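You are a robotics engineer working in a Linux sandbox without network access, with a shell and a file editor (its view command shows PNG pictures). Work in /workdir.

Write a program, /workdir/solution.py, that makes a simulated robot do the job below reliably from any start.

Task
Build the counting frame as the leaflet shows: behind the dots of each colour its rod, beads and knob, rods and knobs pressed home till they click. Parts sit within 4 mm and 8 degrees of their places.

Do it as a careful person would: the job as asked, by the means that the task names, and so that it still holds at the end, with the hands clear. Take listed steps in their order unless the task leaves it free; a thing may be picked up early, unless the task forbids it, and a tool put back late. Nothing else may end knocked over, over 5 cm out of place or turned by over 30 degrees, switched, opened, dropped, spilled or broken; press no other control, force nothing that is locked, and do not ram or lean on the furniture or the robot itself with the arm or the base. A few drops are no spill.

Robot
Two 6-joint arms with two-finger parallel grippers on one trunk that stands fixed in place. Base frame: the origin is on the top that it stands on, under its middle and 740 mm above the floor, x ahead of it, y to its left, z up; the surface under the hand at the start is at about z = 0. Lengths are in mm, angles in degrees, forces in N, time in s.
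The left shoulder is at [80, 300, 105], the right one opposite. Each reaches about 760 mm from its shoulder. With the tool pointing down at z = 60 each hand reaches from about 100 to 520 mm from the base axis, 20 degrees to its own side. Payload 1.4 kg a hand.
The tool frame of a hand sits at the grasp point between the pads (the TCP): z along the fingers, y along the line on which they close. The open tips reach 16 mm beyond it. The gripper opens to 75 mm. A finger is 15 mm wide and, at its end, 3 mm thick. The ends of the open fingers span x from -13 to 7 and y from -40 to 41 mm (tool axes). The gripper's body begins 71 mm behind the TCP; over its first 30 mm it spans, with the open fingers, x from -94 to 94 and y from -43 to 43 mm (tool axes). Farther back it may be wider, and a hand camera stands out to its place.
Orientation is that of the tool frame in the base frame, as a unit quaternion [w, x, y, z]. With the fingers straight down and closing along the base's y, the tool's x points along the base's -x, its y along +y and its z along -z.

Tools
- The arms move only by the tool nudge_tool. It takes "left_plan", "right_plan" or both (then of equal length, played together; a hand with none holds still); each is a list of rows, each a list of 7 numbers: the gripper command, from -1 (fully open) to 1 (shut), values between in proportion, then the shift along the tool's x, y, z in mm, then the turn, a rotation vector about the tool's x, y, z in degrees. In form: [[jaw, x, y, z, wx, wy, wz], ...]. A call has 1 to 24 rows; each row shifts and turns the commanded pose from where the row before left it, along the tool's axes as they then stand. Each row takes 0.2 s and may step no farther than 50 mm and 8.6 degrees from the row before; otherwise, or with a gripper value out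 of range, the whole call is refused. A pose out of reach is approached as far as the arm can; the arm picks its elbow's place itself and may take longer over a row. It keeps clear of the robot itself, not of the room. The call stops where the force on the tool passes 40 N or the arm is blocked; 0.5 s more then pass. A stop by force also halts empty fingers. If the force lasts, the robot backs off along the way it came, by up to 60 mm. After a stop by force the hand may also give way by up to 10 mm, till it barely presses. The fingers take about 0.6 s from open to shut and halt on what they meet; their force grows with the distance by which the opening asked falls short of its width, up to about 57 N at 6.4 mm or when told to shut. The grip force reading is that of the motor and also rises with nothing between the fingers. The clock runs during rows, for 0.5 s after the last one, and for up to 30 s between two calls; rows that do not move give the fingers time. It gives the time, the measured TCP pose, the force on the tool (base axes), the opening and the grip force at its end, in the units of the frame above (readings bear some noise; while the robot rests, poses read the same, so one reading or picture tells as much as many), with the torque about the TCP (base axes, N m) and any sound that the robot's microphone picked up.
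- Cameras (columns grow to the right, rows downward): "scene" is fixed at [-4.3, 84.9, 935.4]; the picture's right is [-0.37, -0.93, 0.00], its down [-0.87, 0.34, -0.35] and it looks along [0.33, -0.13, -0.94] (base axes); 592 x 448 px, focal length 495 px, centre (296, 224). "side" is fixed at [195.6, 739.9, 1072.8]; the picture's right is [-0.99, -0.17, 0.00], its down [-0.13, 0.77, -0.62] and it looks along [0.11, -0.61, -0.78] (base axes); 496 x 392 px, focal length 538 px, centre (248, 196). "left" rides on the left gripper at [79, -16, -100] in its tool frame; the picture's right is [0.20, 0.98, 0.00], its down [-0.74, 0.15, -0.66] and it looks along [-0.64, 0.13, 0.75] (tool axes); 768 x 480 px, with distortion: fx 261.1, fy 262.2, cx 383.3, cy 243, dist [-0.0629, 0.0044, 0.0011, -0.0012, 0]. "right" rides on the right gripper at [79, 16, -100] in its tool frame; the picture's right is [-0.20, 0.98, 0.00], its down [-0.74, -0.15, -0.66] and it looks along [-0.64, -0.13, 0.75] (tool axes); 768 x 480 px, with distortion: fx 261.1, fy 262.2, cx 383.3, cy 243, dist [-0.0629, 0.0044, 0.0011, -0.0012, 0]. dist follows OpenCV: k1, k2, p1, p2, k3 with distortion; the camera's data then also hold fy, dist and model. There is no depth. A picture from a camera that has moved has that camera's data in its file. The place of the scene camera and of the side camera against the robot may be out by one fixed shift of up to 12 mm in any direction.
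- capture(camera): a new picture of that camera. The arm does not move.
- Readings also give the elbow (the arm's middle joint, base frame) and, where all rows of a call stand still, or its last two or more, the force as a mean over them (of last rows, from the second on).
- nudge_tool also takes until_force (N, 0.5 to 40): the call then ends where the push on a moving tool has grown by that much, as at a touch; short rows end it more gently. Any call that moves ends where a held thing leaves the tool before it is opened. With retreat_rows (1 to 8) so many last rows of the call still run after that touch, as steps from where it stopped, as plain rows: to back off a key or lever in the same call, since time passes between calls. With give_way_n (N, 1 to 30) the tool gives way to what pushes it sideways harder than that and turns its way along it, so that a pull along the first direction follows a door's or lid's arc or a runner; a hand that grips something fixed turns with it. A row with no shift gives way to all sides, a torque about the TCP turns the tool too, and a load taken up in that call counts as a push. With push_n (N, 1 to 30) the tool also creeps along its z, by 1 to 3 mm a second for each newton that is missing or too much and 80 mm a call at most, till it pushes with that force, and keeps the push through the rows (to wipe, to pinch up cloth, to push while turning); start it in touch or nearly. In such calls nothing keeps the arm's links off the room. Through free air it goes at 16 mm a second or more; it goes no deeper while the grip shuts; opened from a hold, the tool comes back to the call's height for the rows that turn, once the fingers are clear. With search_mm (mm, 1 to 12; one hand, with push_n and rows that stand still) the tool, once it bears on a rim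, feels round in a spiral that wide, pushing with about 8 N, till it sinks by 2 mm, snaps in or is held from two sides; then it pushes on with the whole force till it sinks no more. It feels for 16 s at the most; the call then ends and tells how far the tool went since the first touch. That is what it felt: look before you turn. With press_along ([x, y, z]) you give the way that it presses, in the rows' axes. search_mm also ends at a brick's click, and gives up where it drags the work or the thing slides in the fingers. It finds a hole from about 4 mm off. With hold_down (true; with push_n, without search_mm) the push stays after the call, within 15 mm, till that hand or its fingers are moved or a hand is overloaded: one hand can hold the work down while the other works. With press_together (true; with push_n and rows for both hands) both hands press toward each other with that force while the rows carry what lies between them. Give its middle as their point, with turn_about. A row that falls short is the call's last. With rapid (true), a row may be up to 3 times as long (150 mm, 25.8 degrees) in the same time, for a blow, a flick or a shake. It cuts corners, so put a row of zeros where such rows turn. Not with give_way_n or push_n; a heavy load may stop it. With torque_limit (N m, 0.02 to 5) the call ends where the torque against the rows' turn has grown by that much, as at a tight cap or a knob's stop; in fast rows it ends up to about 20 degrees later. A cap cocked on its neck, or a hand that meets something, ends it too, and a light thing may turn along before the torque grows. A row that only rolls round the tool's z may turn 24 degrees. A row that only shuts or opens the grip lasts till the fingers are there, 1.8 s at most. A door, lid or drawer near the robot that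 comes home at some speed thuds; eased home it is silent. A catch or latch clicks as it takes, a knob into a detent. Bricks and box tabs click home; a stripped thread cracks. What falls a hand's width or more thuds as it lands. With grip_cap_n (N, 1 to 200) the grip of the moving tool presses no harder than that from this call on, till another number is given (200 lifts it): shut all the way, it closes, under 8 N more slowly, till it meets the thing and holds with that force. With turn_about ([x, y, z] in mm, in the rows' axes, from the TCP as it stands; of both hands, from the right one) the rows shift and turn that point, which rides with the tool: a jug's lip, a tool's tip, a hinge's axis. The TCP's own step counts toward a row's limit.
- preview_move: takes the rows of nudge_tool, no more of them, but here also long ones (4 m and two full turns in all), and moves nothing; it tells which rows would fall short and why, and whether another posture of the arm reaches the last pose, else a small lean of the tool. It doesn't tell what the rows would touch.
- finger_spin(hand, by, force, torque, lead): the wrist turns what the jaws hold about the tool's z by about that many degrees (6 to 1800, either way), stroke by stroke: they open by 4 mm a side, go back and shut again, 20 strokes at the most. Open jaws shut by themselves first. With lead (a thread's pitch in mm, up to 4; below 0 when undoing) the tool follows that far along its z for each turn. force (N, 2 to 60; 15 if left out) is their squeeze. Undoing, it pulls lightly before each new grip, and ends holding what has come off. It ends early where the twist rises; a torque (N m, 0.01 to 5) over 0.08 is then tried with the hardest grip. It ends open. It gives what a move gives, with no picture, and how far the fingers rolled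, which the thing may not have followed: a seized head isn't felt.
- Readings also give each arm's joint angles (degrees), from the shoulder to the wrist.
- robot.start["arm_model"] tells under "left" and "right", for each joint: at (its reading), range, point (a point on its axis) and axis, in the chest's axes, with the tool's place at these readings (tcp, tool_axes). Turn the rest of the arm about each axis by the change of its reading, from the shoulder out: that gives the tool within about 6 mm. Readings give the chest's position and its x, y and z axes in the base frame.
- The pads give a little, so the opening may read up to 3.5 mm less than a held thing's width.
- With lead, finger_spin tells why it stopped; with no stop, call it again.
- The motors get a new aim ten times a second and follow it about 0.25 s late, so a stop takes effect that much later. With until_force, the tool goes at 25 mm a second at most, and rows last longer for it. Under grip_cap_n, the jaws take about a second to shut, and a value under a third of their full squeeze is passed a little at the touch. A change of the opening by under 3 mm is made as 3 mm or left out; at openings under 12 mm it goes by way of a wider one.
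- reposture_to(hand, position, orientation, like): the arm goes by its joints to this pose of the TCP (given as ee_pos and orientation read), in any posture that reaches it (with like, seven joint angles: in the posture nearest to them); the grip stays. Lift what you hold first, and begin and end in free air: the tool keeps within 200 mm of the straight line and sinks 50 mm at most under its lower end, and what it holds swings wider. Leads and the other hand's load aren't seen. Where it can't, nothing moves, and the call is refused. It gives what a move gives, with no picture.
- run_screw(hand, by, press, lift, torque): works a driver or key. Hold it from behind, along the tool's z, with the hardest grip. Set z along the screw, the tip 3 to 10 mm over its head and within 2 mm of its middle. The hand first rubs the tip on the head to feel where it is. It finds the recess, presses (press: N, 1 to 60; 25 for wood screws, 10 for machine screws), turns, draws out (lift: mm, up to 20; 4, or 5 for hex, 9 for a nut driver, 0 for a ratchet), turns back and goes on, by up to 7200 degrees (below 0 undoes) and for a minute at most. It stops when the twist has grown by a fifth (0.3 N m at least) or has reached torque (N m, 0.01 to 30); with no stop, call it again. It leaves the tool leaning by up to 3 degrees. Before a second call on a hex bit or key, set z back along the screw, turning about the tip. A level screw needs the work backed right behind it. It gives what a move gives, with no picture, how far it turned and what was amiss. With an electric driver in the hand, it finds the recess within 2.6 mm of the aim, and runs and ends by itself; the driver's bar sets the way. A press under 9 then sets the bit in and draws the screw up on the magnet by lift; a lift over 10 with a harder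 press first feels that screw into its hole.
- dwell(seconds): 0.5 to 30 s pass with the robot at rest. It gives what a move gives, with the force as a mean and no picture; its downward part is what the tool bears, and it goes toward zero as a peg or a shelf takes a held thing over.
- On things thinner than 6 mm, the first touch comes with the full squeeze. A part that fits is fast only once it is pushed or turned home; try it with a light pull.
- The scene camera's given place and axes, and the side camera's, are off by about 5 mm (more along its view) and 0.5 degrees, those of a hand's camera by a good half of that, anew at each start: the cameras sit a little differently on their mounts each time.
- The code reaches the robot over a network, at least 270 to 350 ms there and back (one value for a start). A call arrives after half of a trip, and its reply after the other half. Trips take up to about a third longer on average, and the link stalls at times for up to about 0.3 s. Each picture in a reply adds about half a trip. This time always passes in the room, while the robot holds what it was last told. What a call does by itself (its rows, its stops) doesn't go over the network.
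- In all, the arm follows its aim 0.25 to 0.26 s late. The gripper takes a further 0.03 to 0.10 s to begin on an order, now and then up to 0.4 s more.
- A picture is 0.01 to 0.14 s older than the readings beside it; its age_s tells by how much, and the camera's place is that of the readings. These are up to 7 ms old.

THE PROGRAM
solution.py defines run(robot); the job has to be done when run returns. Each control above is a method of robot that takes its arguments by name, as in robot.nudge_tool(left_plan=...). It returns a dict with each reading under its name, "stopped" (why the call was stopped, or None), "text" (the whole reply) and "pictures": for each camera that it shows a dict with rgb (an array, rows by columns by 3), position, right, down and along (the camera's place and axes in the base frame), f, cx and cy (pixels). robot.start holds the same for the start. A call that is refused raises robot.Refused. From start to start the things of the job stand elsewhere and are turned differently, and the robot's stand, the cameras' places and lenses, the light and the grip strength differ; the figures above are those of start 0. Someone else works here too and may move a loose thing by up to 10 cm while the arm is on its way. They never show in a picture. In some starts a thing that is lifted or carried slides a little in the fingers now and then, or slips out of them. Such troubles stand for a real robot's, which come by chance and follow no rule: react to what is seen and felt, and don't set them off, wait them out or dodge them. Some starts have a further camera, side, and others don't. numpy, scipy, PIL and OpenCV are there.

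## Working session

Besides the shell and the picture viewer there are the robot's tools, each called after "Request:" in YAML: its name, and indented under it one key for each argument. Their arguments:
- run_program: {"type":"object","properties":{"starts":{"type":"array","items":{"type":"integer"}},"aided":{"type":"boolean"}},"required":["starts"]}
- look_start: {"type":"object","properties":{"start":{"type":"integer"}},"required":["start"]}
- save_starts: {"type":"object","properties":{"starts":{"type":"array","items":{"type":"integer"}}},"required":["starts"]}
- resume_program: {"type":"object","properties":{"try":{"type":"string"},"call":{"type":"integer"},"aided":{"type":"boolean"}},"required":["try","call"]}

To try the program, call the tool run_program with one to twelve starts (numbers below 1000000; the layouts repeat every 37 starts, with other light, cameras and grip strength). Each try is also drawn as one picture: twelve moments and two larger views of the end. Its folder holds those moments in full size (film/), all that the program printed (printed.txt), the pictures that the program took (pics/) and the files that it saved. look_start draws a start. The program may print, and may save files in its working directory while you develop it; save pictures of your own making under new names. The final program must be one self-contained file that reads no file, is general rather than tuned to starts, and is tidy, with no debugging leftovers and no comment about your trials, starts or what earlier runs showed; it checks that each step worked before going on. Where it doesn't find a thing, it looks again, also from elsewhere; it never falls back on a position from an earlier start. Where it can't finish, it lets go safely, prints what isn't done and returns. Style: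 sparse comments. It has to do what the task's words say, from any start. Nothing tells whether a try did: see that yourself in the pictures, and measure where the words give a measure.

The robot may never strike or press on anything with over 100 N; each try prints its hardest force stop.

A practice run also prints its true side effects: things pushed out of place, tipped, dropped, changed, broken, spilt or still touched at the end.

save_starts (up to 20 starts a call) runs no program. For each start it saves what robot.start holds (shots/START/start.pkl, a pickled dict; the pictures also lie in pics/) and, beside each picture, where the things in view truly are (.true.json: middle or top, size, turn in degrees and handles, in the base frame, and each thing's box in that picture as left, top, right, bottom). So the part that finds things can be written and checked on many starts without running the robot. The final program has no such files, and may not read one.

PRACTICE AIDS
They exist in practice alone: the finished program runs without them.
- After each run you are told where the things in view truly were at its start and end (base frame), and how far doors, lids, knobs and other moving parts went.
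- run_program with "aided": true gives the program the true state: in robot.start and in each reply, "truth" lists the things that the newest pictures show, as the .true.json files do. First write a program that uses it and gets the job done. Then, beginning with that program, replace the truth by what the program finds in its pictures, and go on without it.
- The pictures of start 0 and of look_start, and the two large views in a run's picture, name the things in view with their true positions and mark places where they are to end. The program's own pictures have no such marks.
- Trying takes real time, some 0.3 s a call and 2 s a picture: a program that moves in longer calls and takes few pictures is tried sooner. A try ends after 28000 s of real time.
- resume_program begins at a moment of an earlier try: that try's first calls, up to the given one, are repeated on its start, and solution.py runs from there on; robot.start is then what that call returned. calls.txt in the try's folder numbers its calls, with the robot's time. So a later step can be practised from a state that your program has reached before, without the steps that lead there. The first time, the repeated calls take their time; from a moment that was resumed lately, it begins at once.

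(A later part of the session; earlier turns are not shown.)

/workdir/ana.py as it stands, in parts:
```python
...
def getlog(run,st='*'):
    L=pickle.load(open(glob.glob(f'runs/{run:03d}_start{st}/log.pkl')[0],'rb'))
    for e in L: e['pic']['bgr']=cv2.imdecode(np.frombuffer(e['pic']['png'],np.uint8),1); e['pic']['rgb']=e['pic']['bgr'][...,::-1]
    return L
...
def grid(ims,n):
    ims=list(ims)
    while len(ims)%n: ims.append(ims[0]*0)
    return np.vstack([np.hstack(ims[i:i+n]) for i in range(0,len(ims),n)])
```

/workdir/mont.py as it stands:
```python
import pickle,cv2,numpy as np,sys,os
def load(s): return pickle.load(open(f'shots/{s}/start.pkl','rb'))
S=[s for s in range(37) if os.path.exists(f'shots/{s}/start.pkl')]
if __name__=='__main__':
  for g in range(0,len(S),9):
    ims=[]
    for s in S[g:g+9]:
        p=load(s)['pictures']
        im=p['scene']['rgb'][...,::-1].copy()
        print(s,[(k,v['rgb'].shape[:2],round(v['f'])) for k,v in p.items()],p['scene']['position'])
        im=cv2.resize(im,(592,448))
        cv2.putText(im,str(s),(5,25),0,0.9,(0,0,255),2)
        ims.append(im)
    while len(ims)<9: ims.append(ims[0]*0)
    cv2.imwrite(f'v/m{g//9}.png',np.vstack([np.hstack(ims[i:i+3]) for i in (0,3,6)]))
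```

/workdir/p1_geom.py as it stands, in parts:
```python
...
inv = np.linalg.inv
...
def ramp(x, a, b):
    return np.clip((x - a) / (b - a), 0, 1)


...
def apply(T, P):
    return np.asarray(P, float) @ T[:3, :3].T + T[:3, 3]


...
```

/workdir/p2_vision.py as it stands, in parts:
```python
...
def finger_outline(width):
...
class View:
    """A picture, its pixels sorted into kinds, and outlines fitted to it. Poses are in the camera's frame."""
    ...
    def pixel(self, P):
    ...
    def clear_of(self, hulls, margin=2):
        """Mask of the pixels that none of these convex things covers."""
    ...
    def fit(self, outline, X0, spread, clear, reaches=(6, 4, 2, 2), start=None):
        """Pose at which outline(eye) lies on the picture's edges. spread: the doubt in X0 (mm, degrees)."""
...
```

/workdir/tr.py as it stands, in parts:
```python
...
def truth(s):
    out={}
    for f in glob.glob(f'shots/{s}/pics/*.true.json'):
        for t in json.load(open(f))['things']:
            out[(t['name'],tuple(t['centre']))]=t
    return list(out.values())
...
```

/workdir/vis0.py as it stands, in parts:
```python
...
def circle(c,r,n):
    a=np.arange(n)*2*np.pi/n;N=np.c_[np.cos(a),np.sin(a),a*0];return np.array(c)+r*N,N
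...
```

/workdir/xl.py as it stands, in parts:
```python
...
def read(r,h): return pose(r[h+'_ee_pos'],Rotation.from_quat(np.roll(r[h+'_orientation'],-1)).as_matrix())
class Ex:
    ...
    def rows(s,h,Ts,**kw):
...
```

```bash
cd /workdir; cat p2_vision.py; cat t1.py
```

```text
# ---------------------------------------------------------------- the parts (mm)

COLOURS = ("red", "yellow", "green", "blue")
BASE_HALF, BASE_TOP = np.array([145.0, 55.0]), 36.0
HOLE_RADIUS, HOLE_DEPTH = 6.3, 22.0
DOT_RADIUS, DOT_STEP, DOT_ROW = 4.7, 13.2, -37.0
ROD_RADIUS, PEG_RADIUS, PEG_LENGTH = 6.0, 4.5, 11.0
BEAD_RADIUS, BEAD_CORE, BEAD_HEIGHT, BORE_RADIUS = 22.5, 7.0, 34.0, 8.0
KNOB_RADIUS = 14.6
TRAY_FLOOR, RACK_FLOOR, RACK_TOP = 5.0, 9.0, 42.0


def socket(colour):
    return np.array([70.0 * COLOURS.index(colour) - 105, 7, BASE_TOP])


def beads_for(colour):
    return COLOURS.index(colour) + 1


def rod_length(colour):
    return HOLE_DEPTH + BEAD_HEIGHT * beads_for(colour) + PEG_LENGTH


def dots(colour):
    n = beads_for(colour)
    return np.array([[socket(colour)[0] + (i - (n - 1) / 2) * DOT_STEP, DOT_ROW, BASE_TOP] for i in range(n)])


def spokes(n):
    a = np.arange(n) * 2 * np.pi / n
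    return np.stack([np.cos(a), np.sin(a), 0 * a], 1)


# An outline is a list of (kind of pixel inside, points, outward normals), as seen from an eye.

def disc_outline(kind, centre, radius, n):
    return [(kind, centre + radius * spokes(n), spokes(n))]


def round_outline(kind, eye, centre, radius, half_height, core=0.0, n=60):
    sight = centre - eye
    across = spokes(n) @ align(UP, unit(sight)).T
    axes = np.array([radius - core, radius - core, half_height])
    lean = np.full((n, 1), radius / max(norm(sight), 2 * radius))
    for _ in range(3):
        N = across * np.sqrt(1 - lean ** 2) - unit(sight) * lean
        P = core * unit(N * [1, 1, 0]) + axes * unit(axes * N)
        lean = (P * N).sum(1, keepdims=True) / max(norm(sight), 2 * radius)
    return [(kind, centre + P, N)]


def bead_outline(colour, eye, centre=np.zeros(3)):
    return round_outline(colour, eye, centre, BEAD_RADIUS, BEAD_HEIGHT / 2, BEAD_CORE)


def knob_outline(colour, eye, centre=np.zeros(3)):
    return round_outline(colour, eye, centre, KNOB_RADIUS, KNOB_RADIUS, n=48)


def tube_outline(kind, eye, foot, radius, low, high, ends, step=2.5):
    flat = (eye - foot) * [1, 1, 0]
    toward, s = unit(flat), min(radius / max(norm(flat), 1e-6), 1.0)
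    heights = np.arange(low + 1.5, high - 1, step)[:, None] * UP
    out = []
    for side in (-1, 1):
        N = toward * s + side * np.sqrt(1 - s * s) * np.cross(UP, toward)
        out.append((kind, foot + radius * N + heights, np.tile(N, (len(heights), 1))))
    for z, way in ends:
        ring = spokes(12) @ turn(2, heading(toward)).T
        N = ring[(ring @ toward) * (1 if (eye[2] - foot[2] - z) * way < 0 else -1) > 0.4]
        out.append((kind, foot + z * UP + radius * N, N))
    return out


def rod_outline(colour, eye, foot=np.zeros(3), low=0.0):
    top = rod_length(colour)
    neck = top - PEG_LENGTH
    ends = [(neck, 1)] if low else [(neck, 1), (0, -1)]
    return (tube_outline(colour, eye, foot, ROD_RADIUS, low, neck, ends)
            + tube_outline("wood", eye, foot, PEG_RADIUS, neck + 4, top, [(top, 1)]))


def board_outline(eye, open_holes):
    out = []
    for axis, side in itertools.product((0, 1), (-1, 1)):
        along = np.arange(5 - BASE_HALF[1 - axis], BASE_HALF[1 - axis] - 4, 4.0)
        P = np.zeros((len(along), 3))
        P[:, 1 - axis], P[:, axis] = along, side * BASE_HALF[axis]
        P[:, 2] = 0 if eye[axis] * side > BASE_HALF[axis] else BASE_TOP
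        out.append(("wood", P, np.tile(side * np.eye(3)[axis], (len(P), 1))))
    for colour in COLOURS:
        if colour in open_holes:
            out += disc_outline("hole", socket(colour), HOLE_RADIUS, 16)
        for dot in dots(colour):
            out += disc_outline(colour, dot, DOT_RADIUS, 8)
    return out


# A finger, level by level: z, the x of its slanting back, its inner and its outer y from the pad.
FINGER = np.array([[16, -6, 0, 2.5], [-11.7, -27, 0.5, 7.3], [-41, -58, 2, 19.4], [-53, -80, 3, 24.3], [-66, -94, 3.5, 24.5]])
FINGER_FRONT = 7.0


def finger_outline(width):
    out = []
    z = np.arange(13.0, -44, -2)
    for side in (-1, 1):
        y = width / 2 + np.interp(-z, -FINGER[:, 0], FINGER[:, 3])
        out.append(("dark", np.c_[0 * z + FINGER_FRONT, side * y, z], np.tile([0.0, side, 0], (len(z), 1))))
        tip = [[FINGER_FRONT, side * (width / 2 + 1.4), 15.6]] * 4
        out.append(("dark", np.array(tip), np.tile(UP, (4, 1))))
    return out


def hand_hulls(width):
    hulls = [np.array(list(itertools.product((-94, 7), (-62, 62), (-62, -99))), float)]
    for side, i in itertools.product((-1, 1), range(len(FINGER) - 1)):
        hulls.append(np.array([[x, side * (width / 2 + y), z] for z, back, inner, outer in FINGER[i:i + 2]
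                               for x in (back, FINGER_FRONT) for y in (inner, outer)]))
    return hulls


def hull_of(outline):
    return np.vstack([P for _, P, _ in outline])


# ---------------------------------------------------------------- pictures

class Fit:
    def __init__(self, X, information, seen, found):
        self.X, self.information, self.seen, self.found = X, information, seen, found
        self.share = found / max(seen, 1)


class View:
    """A picture, its pixels sorted into kinds, and outlines fitted to it. Poses are in the camera's frame."""

    def __init__(self, picture):
        self.focal = np.array([picture["f"], picture.get("fy", picture["f"])])
        self.middle = np.array([picture["cx"], picture["cy"]]) - 0.5
        self.dist = np.array(picture.get("dist", np.zeros(5)), float)
        axes = np.c_[picture["right"], picture["down"], picture["along"]]
        self.given = self.T = pose(picture["position"], Rotation.from_matrix(axes).as_matrix())
        self.rgb = cv2.GaussianBlur(np.asarray(picture["rgb"], np.float32), (0, 0), 0.6)
        log, value = np.log(self.rgb + 8), self.rgb.max(2)
        r, b = log[..., 0] - log[..., 1], log[..., 2] - log[..., 1]
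        self.chroma = np.dstack([r, b])
        maps = {"red": ramp(r, 0.5, 0.8) * ramp(b, -0.75, -0.55),
                "yellow": ramp(-b, 0.7, 1.0) * ramp(r, -0.15, 0) * ramp(-r, -0.7, -0.5),
                "green": ramp(-r, 0.25, 0.5) * ramp(-b, 0.1, 0.3),
                "blue": ramp(b - r, 0.25, 0.6) * ramp(b, 0, 0.15),
                "dark": ramp(-value, -100, -60),
                "hole": 1 - ramp(value / cv2.medianBlur(value.astype(np.uint8), 61).clip(1), 0.5, 0.8)}
        maps["wood"] = ramp(r - b, 0.28, 0.42) * ramp(r, 0.03, 0.11) * (1 - maps["red"]) * (1 - maps["yellow"])
        self.maps = {kind: m.astype(np.float32) for kind, m in maps.items()}
        self.shape = value.shape

    def pixel(self, P):
        z = np.maximum(P[..., 2], 1e-3)
        x, y = P[..., 0] / z, P[..., 1] / z
        k1, k2, p1, p2, _ = self.dist
        r2 = np.minimum(x * x + y * y, 9)
        gain = 1 + k1 * r2 + k2 * r2 * r2
        u = x * gain + 2 * p1 * x * y + p2 * (r2 + 2 * x * x)
        v = y * gain + p1 * (r2 + 2 * y * y) + 2 * p2 * x * y
        return np.clip(np.stack([u, v], -1) * self.focal + self.middle, -3000, 3000)

    def project(self, points):
        return self.pixel(apply(inv(self.T), points))

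    def on_level(self, uv, z):
        """Where the rays of these pixels meet the height z, in the base frame."""
        K = np.array([[self.focal[0], 0, self.middle[0]], [0, self.focal[1], self.middle[1]], [0, 0, 1]])
        xy = cv2.undistortPoints(np.array(uv, float).reshape(-1, 1, 2), K, self.dist).reshape(-1, 2)
        rays = np.c_[xy, np.ones(len(xy))] @ self.T[:3, :3].T
        return self.T[:3, 3] + rays * (z - self.T[2, 3]) / np.minimum(rays[:, 2:], -1e-3)

    @staticmethod
    def sample(image, uv):
        uv = np.asarray(uv, np.float32)
        flat = uv.reshape(-1, uv.shape[-2], 2)
        return cv2.remap(image, flat, None, cv2.INTER_LINEAR).reshape(uv.shape[:-1] + image.shape[2:])

    def clear_of(self, hulls, margin=2):
        """Mask of the pixels that none of these convex things covers."""
        mask = np.ones(self.shape, np.uint8)
        for P in hulls:
            P = P[P[:, 2] > 5]
            if len(P) > 2:
                cv2.fillConvexPoly(mask, cv2.convexHull(np.rint(self.pixel(P)).astype(np.int32)), 0)
        return cv2.erode(mask, np.ones((2 * margin + 1,) * 2)).astype(np.float32)

    def edges(self, kind, P, N, reach, clear):
        """How far outward the true edge lies from each outline point, and how a shift of the point moves it."""
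        uv = self.pixel(P)
        along = unit(self.pixel(P + 0.1 * unit(np.cross(N, P))) - uv)
        out = along[:, ::-1] * [1, -1]
        slope = np.stack([((self.pixel(P + 0.01 * e) - uv) * out).sum(1) * 100 for e in np.eye(3)], 1)
        flip = np.sign((slope * N).sum(1))[:, None]
        out, slope = out * flip, slope * flip
        steps, k = np.arange(-reach - 2.5, reach + 2.6, 0.5), 5
        inside = self.sample(self.maps[kind], uv[:, None] + steps[:, None] * out[:, None])
        total = np.cumsum(np.pad(inside, ((0, 0), (1, 0))), 1)
        i = np.arange(k, len(steps) - k)
        contrast = (total[:, i] - total[:, i - k] - total[:, i + k + 1] + total[:, i + 1]) / k
        best = np.argmax(contrast - 0.15 * abs(steps[i]) / reach, 1)
        offset, near = steps[i][best], np.arange(-2.5, 2.6, 0.5)
        for _ in range(2):
            spots = uv[:, None] + (offset[:, None] + near)[..., None] * out[:, None]
            colours = self.sample(self.rgb, spots)
            a, b = colours[:, :2].mean(1), colours[:, -2:].mean(1)
            noise = 9 * np.eye(3) + 0.02 * (a[:, :, None] * a[:, None] + b[:, :, None] * b[:, None])
            probe = np.linalg.solve(noise, (a - b)[..., None])[..., 0]
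            mix = ((colours - b[:, None]) * probe[:, None]).sum(2) / np.maximum(((a - b) * probe).sum(1), 1e-3)[:, None]
            offset = offset + np.clip((np.clip(mix[:, 1:-1], -0.1, 1.1).mean(1) - 0.5) * 4.5, -1.5, 1.5)
        seen = (self.sample(clear, uv[:, None] + near[:, None] * out[:, None]).min(1) > 0.99) & (P[:, 2] > 20)
        found = seen & (contrast.max(1) > 0.35) & (self.sample(clear, spots).min(1) > 0.99)
        return offset, slope, seen, found

    def fit(self, outline, X0, spread, clear, reaches=(6, 4, 2, 2), start=None):
        """Pose at which outline(eye) lies on the picture's edges. spread: the doubt in X0 (mm, degrees)."""
        prior = np.diag(np.asarray(spread, float) ** -2.0)
        X = X0 if start is None else start
        for reach in reaches:
            parts = {}
            for kind, P, N in outline(inv(X)[:3, 3]):
                parts.setdefault(kind, []).append(np.c_[P, N])
            rows = []
            for kind, pieces in parts.items():
                P, N = np.hsplit(np.vstack(pieces), 2)
                if len(P):
                    offset, slope, seen, found = self.edges(kind, apply(X, P), N @ X[:3, :3].T, reach, clear)
                    slope = slope @ X[:3, :3]
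                    rows.append(np.c_[slope, np.radians(np.cross(P, slope)), offset, seen, found])
            rows = np.vstack(rows)
            J, (offset, seen, found) = rows[:, :6], rows[:, 6:].T
            drift = inv(X0) @ X
            drift, x = np.r_[drift[:3, 3], rotvec(drift[:3, :3])], np.zeros(6)
            for k in range(8):
                weight = found / (1 + ((offset - J @ x) / max(0.8, reach / (1 + k))) ** 2) ** 2
                information = J.T @ (J * weight[:, None])
                x = np.linalg.solve(information + prior, J.T @ (weight * offset) - prior @ drift)
            X = X @ pose(x[:3], rotation(x[3:]))
        self.rows = np.c_[offset - J @ x, found]
        return Fit(X, information, seen.sum(), (found * (abs(offset - J @ x) < 1.3)).sum())

    def swing_onto(self, outline, X, clear, reach=44):
        """X, turned about the camera to where the outline matches best."""
        shifts = np.stack(np.meshgrid(*[np.arange(-reach, reach + 1, 2.0)] * 2), -1).reshape(-1, 1, 2)
        pieces, best = outline(inv(X)[:3, 3]), (-np.inf,)
        soft = {kind: cv2.GaussianBlur(image, (0, 0), 1.5) for kind, image in self.maps.items()}
        sight = unit(X[:3, 3])
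        for roll in (-4, -2, 0, 2, 4):
            Y, score = pose([0, 0, 0], rotation(sight * roll)) @ X, 0
            for kind, P, N in pieces:
                image = soft[kind]
                a, b = (self.pixel(apply(Y, P[::2] + N[::2] * d)) + shifts for d in (-4, 4))
                visible = self.sample(clear, a) * self.sample(clear, b)
                score = score + ((self.sample(image, a) - self.sample(image, b)) * visible).sum(1)
            best = max(best, (score.max(), shifts[score.argmax(), 0], Y), key=lambda t: t[0])
        _, shift, Y = best
        P = apply(Y, hull_of(pieces))
        P = P[self.sample(clear, self.pixel(P)) > 0.9]
        J = np.stack([(self.pixel(P @ rotation(0.01 * e).T) - self.pixel(P)).ravel() * 100 for e in np.eye(3)], 1)
        return pose([0, 0, 0], rotation(np.linalg.solve(J.T @ J + 30 * np.eye(3), J.T @ np.tile(shift, len(P))))) @ Y
exec(open('p1_geom.py').read()+open('p2_vision.py').read()+open('xl.py').read())
from mont import load,S
out={'left':[],'right':[]}
for s in S:
    st=load(s)
    for h in out:
        v=View(st['pictures'][h]);M=inv(read(st,h))@v.given
        f=v.fit(lambda e:finger_outline(st[h+'_grip_width']),inv(M),[3,3,3,.1,.1,.1],v.clear_of([]),(12,8,4,2,2))
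        out[h].append(np.r_[inv(f.X)[:3,3]-M[:3,3],inv(f.X)[:3,3],f.share,v.rows[v.rows[:,1]>0,0].std()])
for h in out: print(h,np.mean(out[h],0),np.std(out[h],0),np.min(out[h],0),np.max(out[h],0),sep='\n')
```

```bash
cd /workdir; cat xl.py; cat ana.py; cat mont.py; cat tr.py; cat cal2.py
```

```text
import pickle
np.set_printoptions(precision=2,suppress=True,linewidth=170)
def read(r,h): return pose(r[h+'_ee_pos'],Rotation.from_quat(np.roll(r[h+'_orientation'],-1)).as_matrix())
class Ex:
    def __init__(s,robot):
        s.robot=robot; s.r=robot.start; s.log=[]
        st=robot.start
        s.K={h:Kinematics(st['arm_model'][h],np.array(st['chest position'])) for h in('left','right')}
        s.C={h:read(st,h) for h in s.K}; s.jaw={h:-1 for h in s.K}
    def rows(s,h,Ts,**kw):
        for i in range(0,len(Ts),24):
            rows=[]
            for T in Ts[i:i+24]:
                D=inv(s.C[h])@T; s.C[h]=T
                rows.append([s.jaw[h]]+[float(x) for x in np.r_[D[:3,3],rotvec(D[:3,:3])]])
            s.r=s.robot.nudge_tool(**{h+'_plan':rows},**kw)
            ex=[l for l in s.r['text'].split('\n') if not l.startswith(('left_','right_','chest','time_s','left joints','right joints'))]
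            if ex or s.r['stopped']: print('!',s.r['stopped'],ex)
        return s.r
    def goq(s,h,q,still=0):
        K=s.K[h]; q0=K.inverse(s.C[h]); q=np.array(q,float); n=1
        while True:
            Ts=K.forward(np.linspace(q0,q,n+1))
            Ds=inv(Ts[:-1])@Ts[1:]
            if norm(Ds[:,:3,3],axis=1).max()<40 and norm(rotvec(Ds[:,:3,:3]),axis=1).max()<8: break
            n+=1
        return s.rows(h,list(Ts[1:])+[Ts[-1]]*still)
    def q(s,h): return s.K[h].inverse(read(s.r,h))
import pickle,cv2,glob,numpy as np
from kin import *
def getlog(run,st='*'):
    L=pickle.load(open(glob.glob(f'runs/{run:03d}_start{st}/log.pkl')[0],'rb'))
    for e in L: e['pic']['bgr']=cv2.imdecode(np.frombuffer(e['pic']['png'],np.uint8),1); e['pic']['rgb']=e['pic']['bgr'][...,::-1]
    return L
def campose(p): 
    return pose(p['position'],Rot.from_matrix(np.c_[p['right'],p['down'],p['along']]).as_matrix())
def proj(p,T,X):
    X=(np.asarray(X,float).reshape(-1,3)-T[:3,3])@T[:3,:3]
    x,y=X[:,0]/X[:,2],X[:,1]/X[:,2]
    if 'dist' in p:
        k1,k2,p1,p2,k3=p['dist']; r2=x*x+y*y; g=1+k1*r2+k2*r2*r2
        x,y=x*g+2*p1*x*y+p2*(r2+2*x*x),y*g+p1*(r2+2*y*y)+2*p2*x*y
    return np.c_[p['f']*x+p['cx'],p.get('fy',p['f'])*y+p['cy']]
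def grid(ims,n):
    ims=list(ims)
    while len(ims)%n: ims.append(ims[0]*0)
    return np.vstack([np.hstack(ims[i:i+n]) for i in range(0,len(ims),n)])
import pickle,cv2,numpy as np,sys,os
def load(s): return pickle.load(open(f'shots/{s}/start.pkl','rb'))
S=[s for s in range(37) if os.path.exists(f'shots/{s}/start.pkl')]
if __name__=='__main__':
  for g in range(0,len(S),9):
    ims=[]
    for s in S[g:g+9]:
        p=load(s)['pictures']
        im=p['scene']['rgb'][...,::-1].copy()
        print(s,[(k,v['rgb'].shape[:2],round(v['f'])) for k,v in p.items()],p['scene']['position'])
        im=cv2.resize(im,(592,448))
        cv2.putText(im,str(s),(5,25),0,0.9,(0,0,255),2)
        ims.append(im)
    while len(ims)<9: ims.append(ims[0]*0)
    cv2.imwrite(f'v/m{g//9}.png',np.vstack([np.hstack(ims[i:i+3]) for i in (0,3,6)]))
import json,glob,numpy as np
from mont import *
def truth(s):
    out={}
    for f in glob.glob(f'shots/{s}/pics/*.true.json'):
        for t in json.load(open(f))['things']:
            out[(t['name'],tuple(t['centre']))]=t
    return list(out.values())
if __name__=='__main__':
  names={}
  for s in S:
    T=truth(s); st=load(s)
    for t in T: names.setdefault(t['name'],[]).append(t['centre']+t['size']+[t['tilt']])
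    b=[t for t in T if 'frame base' in t['name']][0]
    print(s,len(T),b['centre'],b['yaw'],[(t['name'][0],[int(x) for x in t['centre'][:2]]) for t in sorted(T,key=lambda t:t['name']) if 'rod' in t['name']],np.round(st['left_ee_pos']).astype(int),np.round(st['right_ee_pos']).astype(int))
  for n,v in names.items(): print(n,len(v),np.min(v,0),np.max(v,0))
from ana import *
from mont import load
from scipy.optimize import least_squares
inv=np.linalg.inv
res=pickle.load(open('cal.pkl','rb'))
def tw(x): return pose(x[:3],rv(x[3:6]))
def grav(K,q):
    T,P,A=K.fk(q,True)
    W=T[:3,3]+T[:3,:3]@[-45,0,-165]
    ms=[((P[1]+P[2])/2,1.5,1),((P[2]+P[3])/2,1.0,2),(W*.5+P[3]*.5,.45,3),(T[:3,3]+T[:3,:3]@[-42,0,-120],.9,5)]
    return np.array([sum(np.cross(c-P[j],[0,0,-9.8*m])@A[j] for c,m,k in ms if k>=j)/1000 for j in range(6)])
for st in res:
  for h in('right','left'):
    E=[e for e in res[st] if e['h']==h and e['n']>70];K=Kin(load(st),h)
    for e in E:
        e['q']=joints(e['r'],h);e['g']=grav(K,e['q']);e['F']=K.fk(e['q']);e['tool']=read(e['r'],h)
        e['qc']=K.ik(e['C'][h],e['q'])[0]-K.ik(e['tool'],e['q'])[0]
        e['L']=np.linalg.cholesky(inv(inv(e['H'])*.3**2+np.diag([.15**2]*3+[.0007**2]*3))).T
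    mount=inv(E[0]['tool'])@E[0]['Tr']
    def f(x,use,raw=False):
        out=[];x=x*use
        for e in E:
            d=x[:6]+x[6:12]*e['g']+x[12:18]*np.tanh(e['qc']/.05)+x[18:24]*(e['q']-[40,10,80,60,90,0])/50+x[24:30]*np.tanh(e['g']/.1)
            T=tw(np.r_[x[36:38],0,0,0,x[38]])@K.fk(e['q']+d)@tw(x[39:45])@inv(e['F'])@e['Tr']@tw(x[30:36])
            D=inv(T)@e['T']
            if raw: D=T@inv(e['T']);p=(e['T']@inv(mount))[:3,3];out.append(np.r_[D[:3,:3]@p+D[:3,3]-p,torv(D[:3,:3])])
            else: out.append(e['L']@np.r_[D[:3,3],np.radians(torv(D[:3,:3]))])
        if raw: return np.array(out)
        return np.r_[np.concatenate(out),x/np.r_[[3]*6,[.3]*6,[.5]*6,[1]*6,[.5]*6,[2]*3,[.3]*3,.3,.3,.3,[3]*3,[3]*3]]
    for name,idx in(('off',[]),('off+grav',range(6,12)),('off+grav+lash',range(6,18)),('+gain',range(6,24)),('+all',list(range(6,30))+list(range(39,45)))):
        use=np.zeros(45);use[:6]=1;use[30:39]=1;use[list(idx)]=1
        s=least_squares(f,np.zeros(45),args=(use,),max_nfev=6);x=s.x
        print(st,h,len(E),name,'chi %.2f'%np.sqrt(2*s.cost/len(E)/6),f(x,use,True).std(0))
        if name in('off+grav+lash','+all'):print('      off',x[:6],'grav',x[6:12],'lash',x[12:18],'\n      cam',x[30:36],'B',x[36:39],*(['gain',x[18:24],'sg',x[24:30],'tool',x[39:45]] if name=='+all' else []))
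```

View /workdir/start0/pics/000_scene.png

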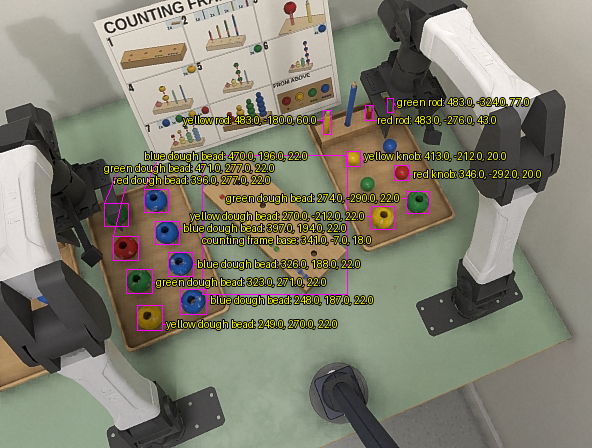

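View /workdir/start0/pics/000_side.png

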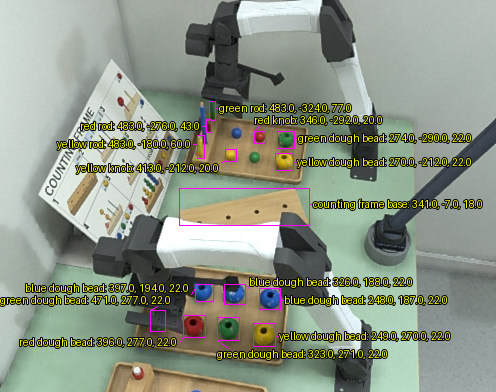

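```bash
cd /workdir; cat e.py; ls v; ls runs; python -c "
from tr import *
for t in truth(0): print(t)
"
```

```text
def run(robot):
    x=Ex(robot); h='right'; rng=np.random.default_rng(0); K=x.K[h]
    print(x.q(h),x.r['right_joint angles'],x.q('left'),x.r['left_joint angles'],K.links,K.centre,K.shoulder)
    x.goq(h,[0,10,60,80,0,0]); log=[]
    def step(q,tag,still=0):
        x.goq(h,q,still); log.append((tag,np.array(q),x.q(h),x.r['right_force'],x.r['right_moment'],x.r['right_joint angles'])); print(tag,np.array(q),x.q(h)-q)
    for q0 in ([45,30,60,60,0,0],[45,0,95,62,10,30]):
        q0=np.array(q0,float); step(q0,'go')
        step(q0,'still'); step(q0,'still',4)
        q=q0.copy()
        for d in [1.5,.2,.2]+[-.2]*8+[-1.5]+[.2]*7+[1.5,-3,3,-1,1,-.6,.6]:
            q=q+d; step(q,'d%.1f'%d)
        step(q,'still',8)
        x.jaw[h]=0; step(q,'jaw',3); x.jaw[h]=-1; step(q,'jaw',3)
    pickle.dump(log,open('log.pkl','wb'))
a.png
b.png
m0.png
m1.png
m2.png
m3.png
003_start0
004_start0
005_start0
005_start17
005_start7
006_start13
007_start0
{'name': 'counting frame base', 'centre': [341.0, -7.0, 18.0], 'size': [290.0, 110.0, 36.0], 'yaw': -156.0, 'tilt': 0, 'foot_top_z': [0.0, 36.0], 'box': [-30, -31, 192, 205]}
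{'name': 'red dough bead', 'centre': [396.0, 277.0, 22.0], 'size': [45.0, 45.0, 34.0], 'yaw': 92.0, 'tilt': 0, 'foot_top_z': [5.0, 39.0], 'box': [337, 115, 396, 176]}
{'name': 'yellow dough bead', 'centre': [270.0, -212.0, 22.0], 'size': [45.0, 45.0, 34.0], 'yaw': 137.0, 'tilt': 0, 'foot_top_z': [5.0, 39.0]}
{'name': 'yellow dough bead', 'centre': [249.0, 270.0, 22.0], 'size': [45.0, 45.0, 34.0], 'yaw': -80.0, 'tilt': 0, 'foot_top_z': [5.0, 39.0]}
{'name': 'green dough bead', 'centre': [323.0, 271.0, 22.0], 'size': [45.0, 45.0, 34.0], 'yaw': -174.0, 'tilt': 0, 'foot_top_z': [5.0, 39.0], 'box': [339, -10, 412, 77]}
{'name': 'green dough bead', 'centre': [471.0, 277.0, 22.0], 'size': [45.0, 45.0, 34.0], 'yaw': -33.0, 'tilt': 0, 'foot_top_z': [5.0, 39.0], 'box': [331, 198, 378, 245]}
{'name': 'green dough bead', 'centre': [274.0, -290.0, 22.0], 'size': [45.0, 45.0, 34.0], 'yaw': 106.0, 'tilt': 0, 'foot_top_z': [5.0, 39.0]}
{'name': 'blue dough bead', 'centre': [248.0, 187.0, 22.0], 'size': [45.0, 45.0, 34.0], 'yaw': -127.0, 'tilt': 0, 'foot_top_z': [5.0, 39.0]}
{'name': 'blue dough bead', 'centre': [326.0, 188.0, 22.0], 'size': [45.0, 45.0, 34.0], 'yaw': 14.0, 'tilt': 0, 'foot_top_z': [5.0, 39.0], 'box': [198, -39, 285, 58]}
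{'name': 'blue dough bead', 'centre': [470.0, 196.0, 22.0], 'size': [45.0, 45.0, 34.0], 'yaw': 155.0, 'tilt': 0, 'foot_top_z': [5.0, 39.0], 'box': [243, 181, 295, 230]}
{'name': 'blue dough bead', 'centre': [397.0, 194.0, 22.0], 'size': [45.0, 45.0, 34.0], 'yaw': -64.0, 'tilt': 0, 'foot_top_z': [5.0, 39.0], 'box': [227, 93, 293, 158]}
{'name': 'red rod', 'centre': [483.0, -276.0, 43.0], 'size': [12.0, 12.0, 67.0], 'yaw': -90.0, 'tilt': 0, 'foot_top_z': [9.0, 76.0]}
{'name': 'red knob', 'centre': [346.0, -292.0, 20.0], 'size': [29.0, 29.0, 29.0], 'yaw': -90.0, 'tilt': 0, 'foot_top_z': [5.0, 34.0]}
{'name': 'yellow rod', 'centre': [483.0, -180.0, 60.0], 'size': [12.0, 12.0, 101.0], 'yaw': -90.0, 'tilt': 0, 'foot_top_z': [9.0, 110.0]}
{'name': 'yellow knob', 'centre': [413.0, -212.0, 20.0], 'size': [29.0, 29.0, 29.0], 'yaw': -90.0, 'tilt': 0, 'foot_top_z': [5.0, 34.0]}
{'name': 'green rod', 'centre': [483.0, -324.0, 77.0], 'size': [12.0, 12.0, 135.0], 'yaw': -90.0, 'tilt': 0, 'foot_top_z': [9.0, 144.0]}
```

```bash
cd /workdir; cat > dbg.py <<'E'
exec(open('p1_geom.py').read()+open('p2_vision.py').read()+open('xl.py').read())
from mont import load,S
from ana import getlog,grid
def draw(v,im,outline,X,col=(255,0,255),k=1,o=(0,0)):
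    for kind,P,N in outline(inv(X)[:3,3]):
        if len(P):
          for u in (v.pixel(apply(X,P))-o+.5)*k-.5: cv2.circle(im,tuple(np.rint(u*8).astype(int).tolist()),8,col,-1,cv2.LINE_AA,3)
def crop(p,box,k):
    return cv2.resize(np.ascontiguousarray(p['rgb'][box[1]:box[3],box[0]:box[2],::-1]),None,fx=k,fy=k,interpolation=cv2.INTER_CUBIC)
E
cat > t1.py <<'E'
exec(open('dbg.py').read())
ims=[]
for s in S[:6]:
    st=load(s);h='right'
    v=View(st['pictures'][h]);M=inv(read(st,h))@v.given
    o=lambda e:finger_outline(st[h+'_grip_width'])
    f=v.fit(o,inv(M),[3,3,3,.1,.1,.1],v.clear_of([]),(12,8,4,2,2))
    b=(150,190,620,400);im=crop(st['pictures'][h],b,1.5);draw(v,im,o,f.X,k=1.5,o=b[:2]);draw(v,im,o,inv(M),(0,255,255),k=1.5,o=b[:2]);ims.append(im)
    print(s,f.share,inv(f.X)[:3,3]-M[:3,3],M[:3,3])
cv2.imwrite('v/a.png',grid(ims,2))
E
python t1.py
```

```text
0 0.5757575757575758 [ 0.13 -0.86  1.09] [ 80.03  16.31 -99.62]
1 0.4696969696969697 [-0.93  2.14  0.85] [ 78.5   14.4  -99.34]
2 0.6666666666666666 [-0.11  2.25  3.28] [ 79.76  15.58 -99.5 ]
3 0.7121212121212122 [ 1.93 -3.03  0.08] [ 76.97  17.2  -99.28]
4 0.9696969696969697 [ 3.2  -2.13 -0.73] [ 79.73  15.24 -99.65]
5 0.696969696969697 [-1.23  1.54  3.44] [ 77.77  17.29 -99.55]
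```

View /workdir/v/a.png

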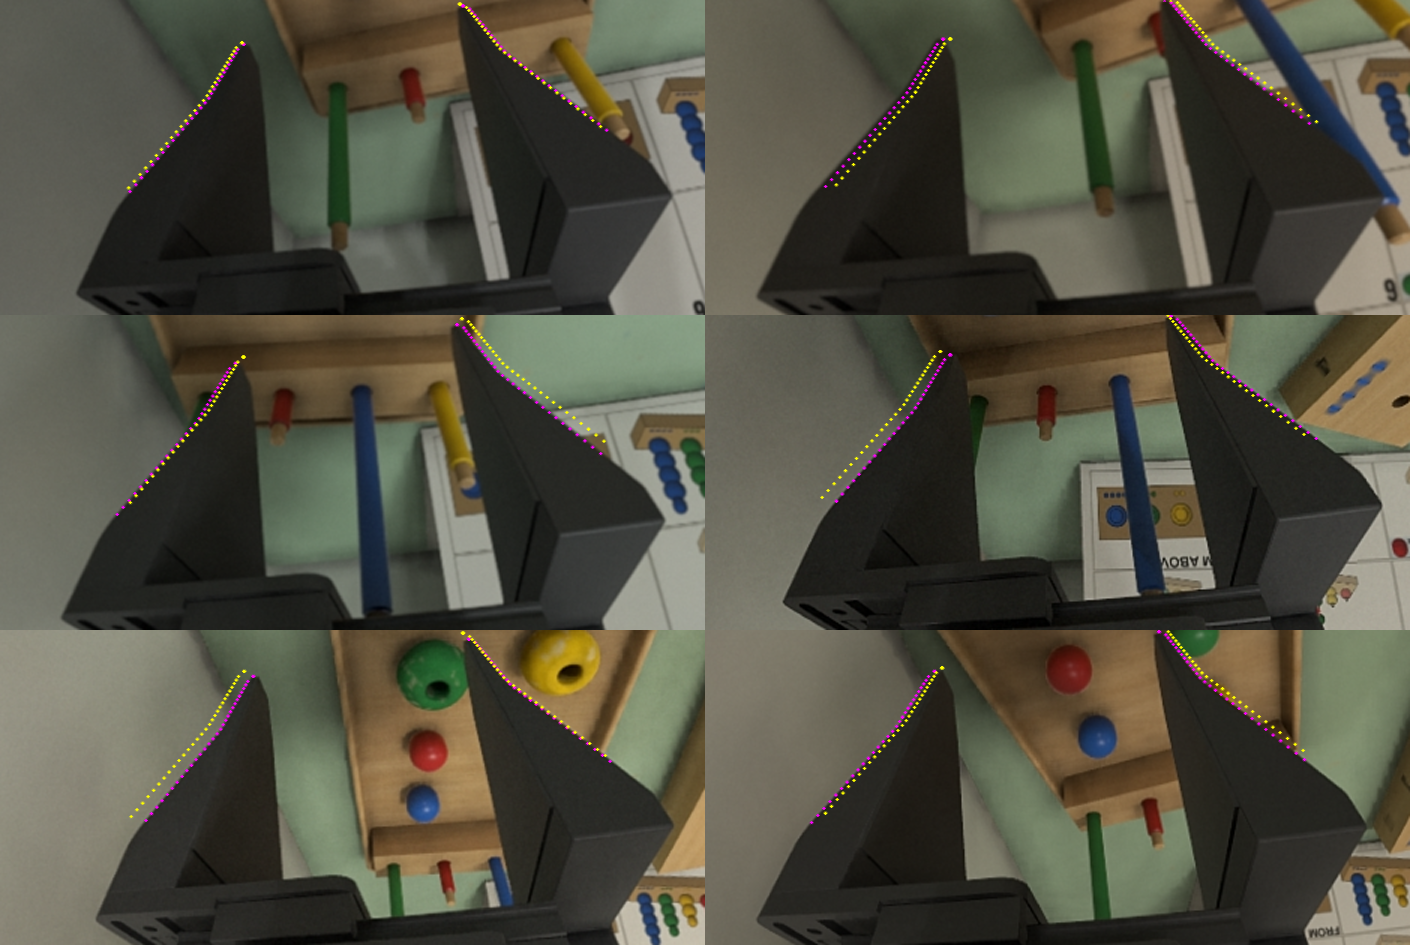

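```bash
cd /workdir; python - <<'E'
s=open('p2_vision.py').read()
s=s.replace('"dark": ramp(-value, -100, -60),','"dark": 1.5 * np.log(110 / np.clip(value, 30, 110)),')
open('p2_vision.py','w').write(s)
E
cat > t1.py <<'E'
exec(open('dbg.py').read())
out={'left':[],'right':[]}
for s in S:
    st=load(s)
    for h in out:
        v=View(st['pictures'][h]);M=inv(read(st,h))@v.given
        f=v.fit(lambda e:finger_outline(st[h+'_grip_width']),inv(M),[3,3,3,.1,.1,.1],v.clear_of([]),(12,8,4,2,2))
        out[h].append(np.r_[inv(f.X)[:3,3]-M[:3,3],inv(f.X)[:3,3],M[:3,3],f.share,v.rows[v.rows[:,1]>0,0].std(),np.sqrt(np.diag(inv(f.information[:3,:3]+1e-3*np.eye(3))))*.3])
for h in out: print(h,np.mean(out[h],0),np.std(out[h],0),np.min(out[h],0),np.max(out[h],0),sep='\n')
for run,s in((5,0),(5,7),(5,17),(6,13)):
  L=getlog(run,s)
  for h in out:
    o=[]
    for e in L:
        if e['h']!=h: continue
        v=View(e['pic']);M=inv(read(e['r'],h))@v.given
        f=v.fit(lambda _:finger_outline(e['r'][h+'_grip_width']),inv(M),[3,3,3,.1,.1,.1],v.clear_of([]),(12,8,4,2,2))
        o.append(np.r_[inv(f.X)[:3,3]-M[:3,3],f.share,e['r'][h+'_grip_width']])
    if o: print(s,h,len(o),np.mean(o,0),np.std(o,0))
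    if run==6: print(np.array(o))
E
python t1.py
```

```text
left
[  -0.64    0.02    2.89   78.07  -16.4   -98.18   78.72  -16.41 -101.06    0.83     nan    0.39    0.29    0.39]
[2.28 1.98 3.28 2.25 1.85 3.28 0.8  0.84 0.2  0.27  nan 1.56 1.55 1.55]
[  -5.14   -5.72   -5.92   73.6   -21.87 -106.99   77.35  -17.71 -101.56    0.       nan    0.05    0.02    0.05]
[   4.65    4.97   10.25   83.3   -12.38  -90.76   79.96  -14.96 -100.53    1.       nan    9.49    9.49    9.49]
right
[ -0.15  -0.69   1.53  78.43  15.8  -97.95  78.59  16.49 -99.48   0.72    nan   0.83   0.46   1.16]
[2.39 1.93 3.42 2.36 1.56 3.46 1.03 1.17 0.2  0.29  nan 2.12 1.58 2.51]
[  -4.37   -4.64  -14.97   74.24   12.25 -114.4    76.97   14.13  -99.87    0.       nan    0.05    0.02    0.05]
[  7.65   3.46   5.9   84.98  18.87 -93.5   80.5   18.4  -99.12   1.      nan   9.49   9.49   9.49]
numpy/_core/_methods.py:222: RuntimeWarning: Degrees of freedom <= 0 for slice
  ret = _var(a, axis=axis, dtype=dtype, out=out, ddof=ddof,
numpy/_core/_methods.py:180: RuntimeWarning: invalid value encountered in divide
  arrmean = um.true_divide(arrmean, div, out=arrmean,
numpy/_core/_methods.py:214: RuntimeWarning: invalid value encountered in scalar divide
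  ret = ret.dtype.type(ret / rcount)
Traceback (most recent call last):
  File "/workdir/t1.py", line 15, in <module>
    if e['h']!=h: continue
       ~^^^^^
KeyError: 'h'
```

```bash
cd /workdir; cat > t1.py <<'E'
exec(open('dbg.py').read())
import warnings;warnings.simplefilter('ignore')
bad=[]
for s in S:
    st=load(s)
    for h in ('left','right'):
        v=View(st['pictures'][h]);M=inv(read(st,h))@v.given
        o=lambda e:finger_outline(st[h+'_grip_width'])
        f=v.fit(o,inv(M),[3,3,3,.1,.1,.1],v.clear_of([]),(12,8,4,2,2))
        d=inv(f.X)[:3,3]-M[:3,3]
        if f.share<.5 or abs(d[2])>6.5:
            b=(150,190,620,400);im=crop(st['pictures'][h],b,1);draw(v,im,o,f.X,o=b[:2]);cv2.putText(im,'%d %.2f %.1f'%(s,f.share,d[2]),(5,20),0,.6,(0,0,255),2);bad.append(im)
cv2.imwrite('v/a.png',grid(bad[:15],3))
for run,s in((5,0),(5,7),(5,17),(6,13)):
  L=getlog(run,s)
  for h in ('left','right'):
    o=[]
    for e in L:
        if e['cam']!=h: continue
        v=View(e['pic']);M=inv(read(e['r'],h))@v.given
        f=v.fit(lambda _:finger_outline(e['r'][h+'_grip_width']),inv(M),[3,3,3,.1,.1,.1],v.clear_of([]),(12,8,4,2,2))
        o.append(np.r_[inv(f.X)[:3,3]-M[:3,3],f.share,e['r'][h+'_grip_width']])
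    if o: print(s,h,len(o),np.mean(o,0),np.std(o,0))
    if run==6 and o: print(np.array(o))
E
python -c "
from ana import *
print(getlog(6,13)[0].keys())"; python t1.py
```

```text
dict_keys(['cam', 'tag', 'pic', 'r', 'C', 'truth'])
0 left 16 [ 0.88 -1.43 -0.89  0.92 75.  ] [0.64 0.28 1.47 0.06 0.  ]
0 right 42 [ 0.86 -1.89 -0.01  0.9  75.  ] [1.14 0.76 2.83 0.14 0.  ]
7 left 16 [-1.66 -0.1   5.41  0.87 75.  ] [0.88 0.57 2.05 0.13 0.  ]
7 right 42 [-1.72  0.71  2.15  0.79 75.  ] [0.7  0.73 1.15 0.29 0.  ]
17 left 15 [ 2.63  1.07  1.65  0.83 75.  ] [2.07 0.94 2.83 0.18 0.  ]
17 right 42 [-1.23 -1.25  1.28  0.81 75.  ] [0.57 0.78 0.86 0.25 0.  ]
13 left 3 [ 0.06 -0.94  5.73  0.86 75.  ] [1.46 0.33 3.7  0.19 0.  ]
[[-1.98 -0.49 10.94  0.59 75.  ]
 [ 0.91 -1.09  2.82  1.   75.  ]
 [ 1.27 -1.25  3.41  1.   75.  ]]
13 right 6 [-1.46 -1.29  3.93  0.9  37.52] [ 2.13  0.77  3.32  0.18 25.59]
[[-0.95 -1.19  2.9   1.   75.  ]
 [-1.25 -1.18  3.92  1.   59.9 ]
 [-1.54 -1.25  3.77  1.   45.1 ]
 [-2.41 -1.5   5.37  1.   30.  ]
 [-4.9  -2.62  9.43  0.92 15.1 ]
 [ 2.3   0.01 -1.8   0.5   0.  ]]
```

View /workdir/v/a.png

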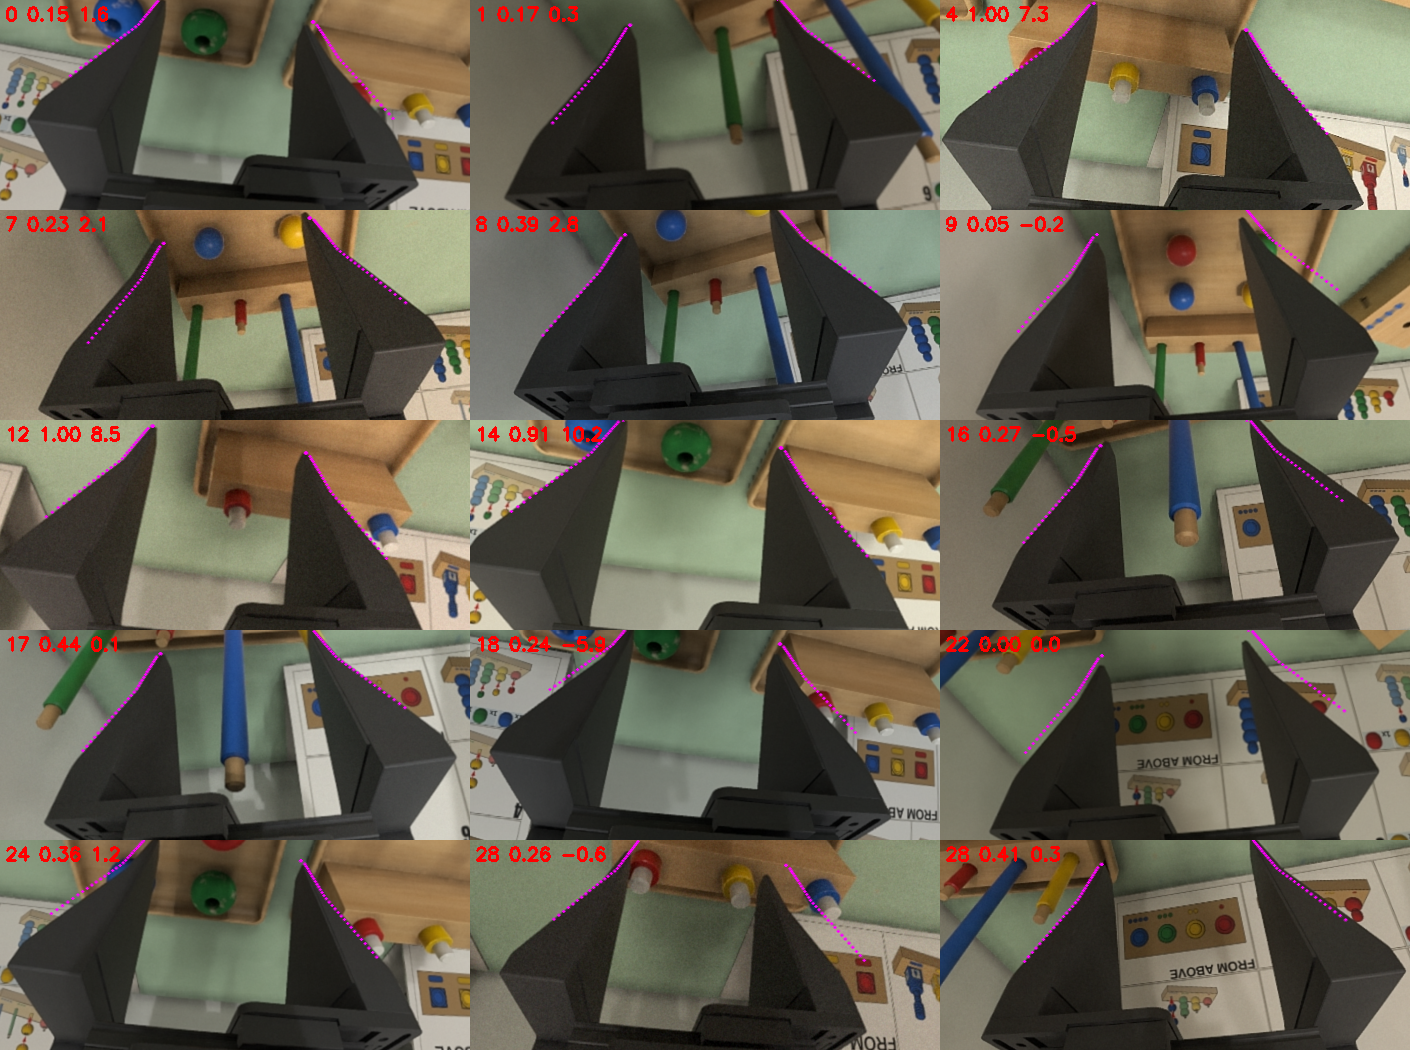

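```bash
cd /workdir; cat > t1.py <<'E'
exec(open('dbg.py').read())
bad=[]
for s,h in((9,'right'),(22,'right'),(28,'left'),(18,'left'),(14,'left'),(12,'left')):
        st=load(s);p=st['pictures'][h]
        v=View(p);M=inv(read(st,h))@v.given
        o=lambda e:finger_outline(st[h+'_grip_width'])
        print(s,st[h+'_grip_width'],p['f'],p['fy'],p['cx'],p['cy'],p['dist'],p['rgb'].shape,M[:3,3],M[:3,2])
        b=(150,170,620,400);im=crop(p,b,1);draw(v,im,o,inv(M),o=b[:2]);bad.append(im)
cv2.imwrite('v/a.png',grid(bad[:15],3))
E
python t1.py
```

```text
9 74.9 261.1 262.2 383.3 243.0 [-0.06  0.    0.   -0.    0.  ] (480, 768, 3) [ 77.17  16.39 -99.64] [-0.64 -0.13  0.75]
22 75.0 261.1 262.2 383.3 243.0 [-0.06  0.    0.   -0.    0.  ] (480, 768, 3) [ 78.47  15.19 -99.63] [-0.64 -0.13  0.75]
28 75.0 261.1 262.2 383.3 243.0 [-0.06  0.    0.   -0.    0.  ] (480, 768, 3) [  77.43  -16.15 -100.53] [-0.64  0.13  0.75]
18 74.9 261.1 262.2 383.3 243.0 [-0.06  0.    0.   -0.    0.  ] (480, 768, 3) [  79.96  -16.09 -101.06] [-0.64  0.13  0.75]
14 74.9 261.1 262.2 383.3 243.0 [-0.06  0.    0.   -0.    0.  ] (480, 768, 3) [  78.46  -17.15 -101.01] [-0.64  0.13  0.75]
12 74.9 261.1 262.2 383.3 243.0 [-0.06  0.    0.   -0.    0.  ] (480, 768, 3) [  79.14  -15.05 -100.91] [-0.64  0.13  0.75]
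```

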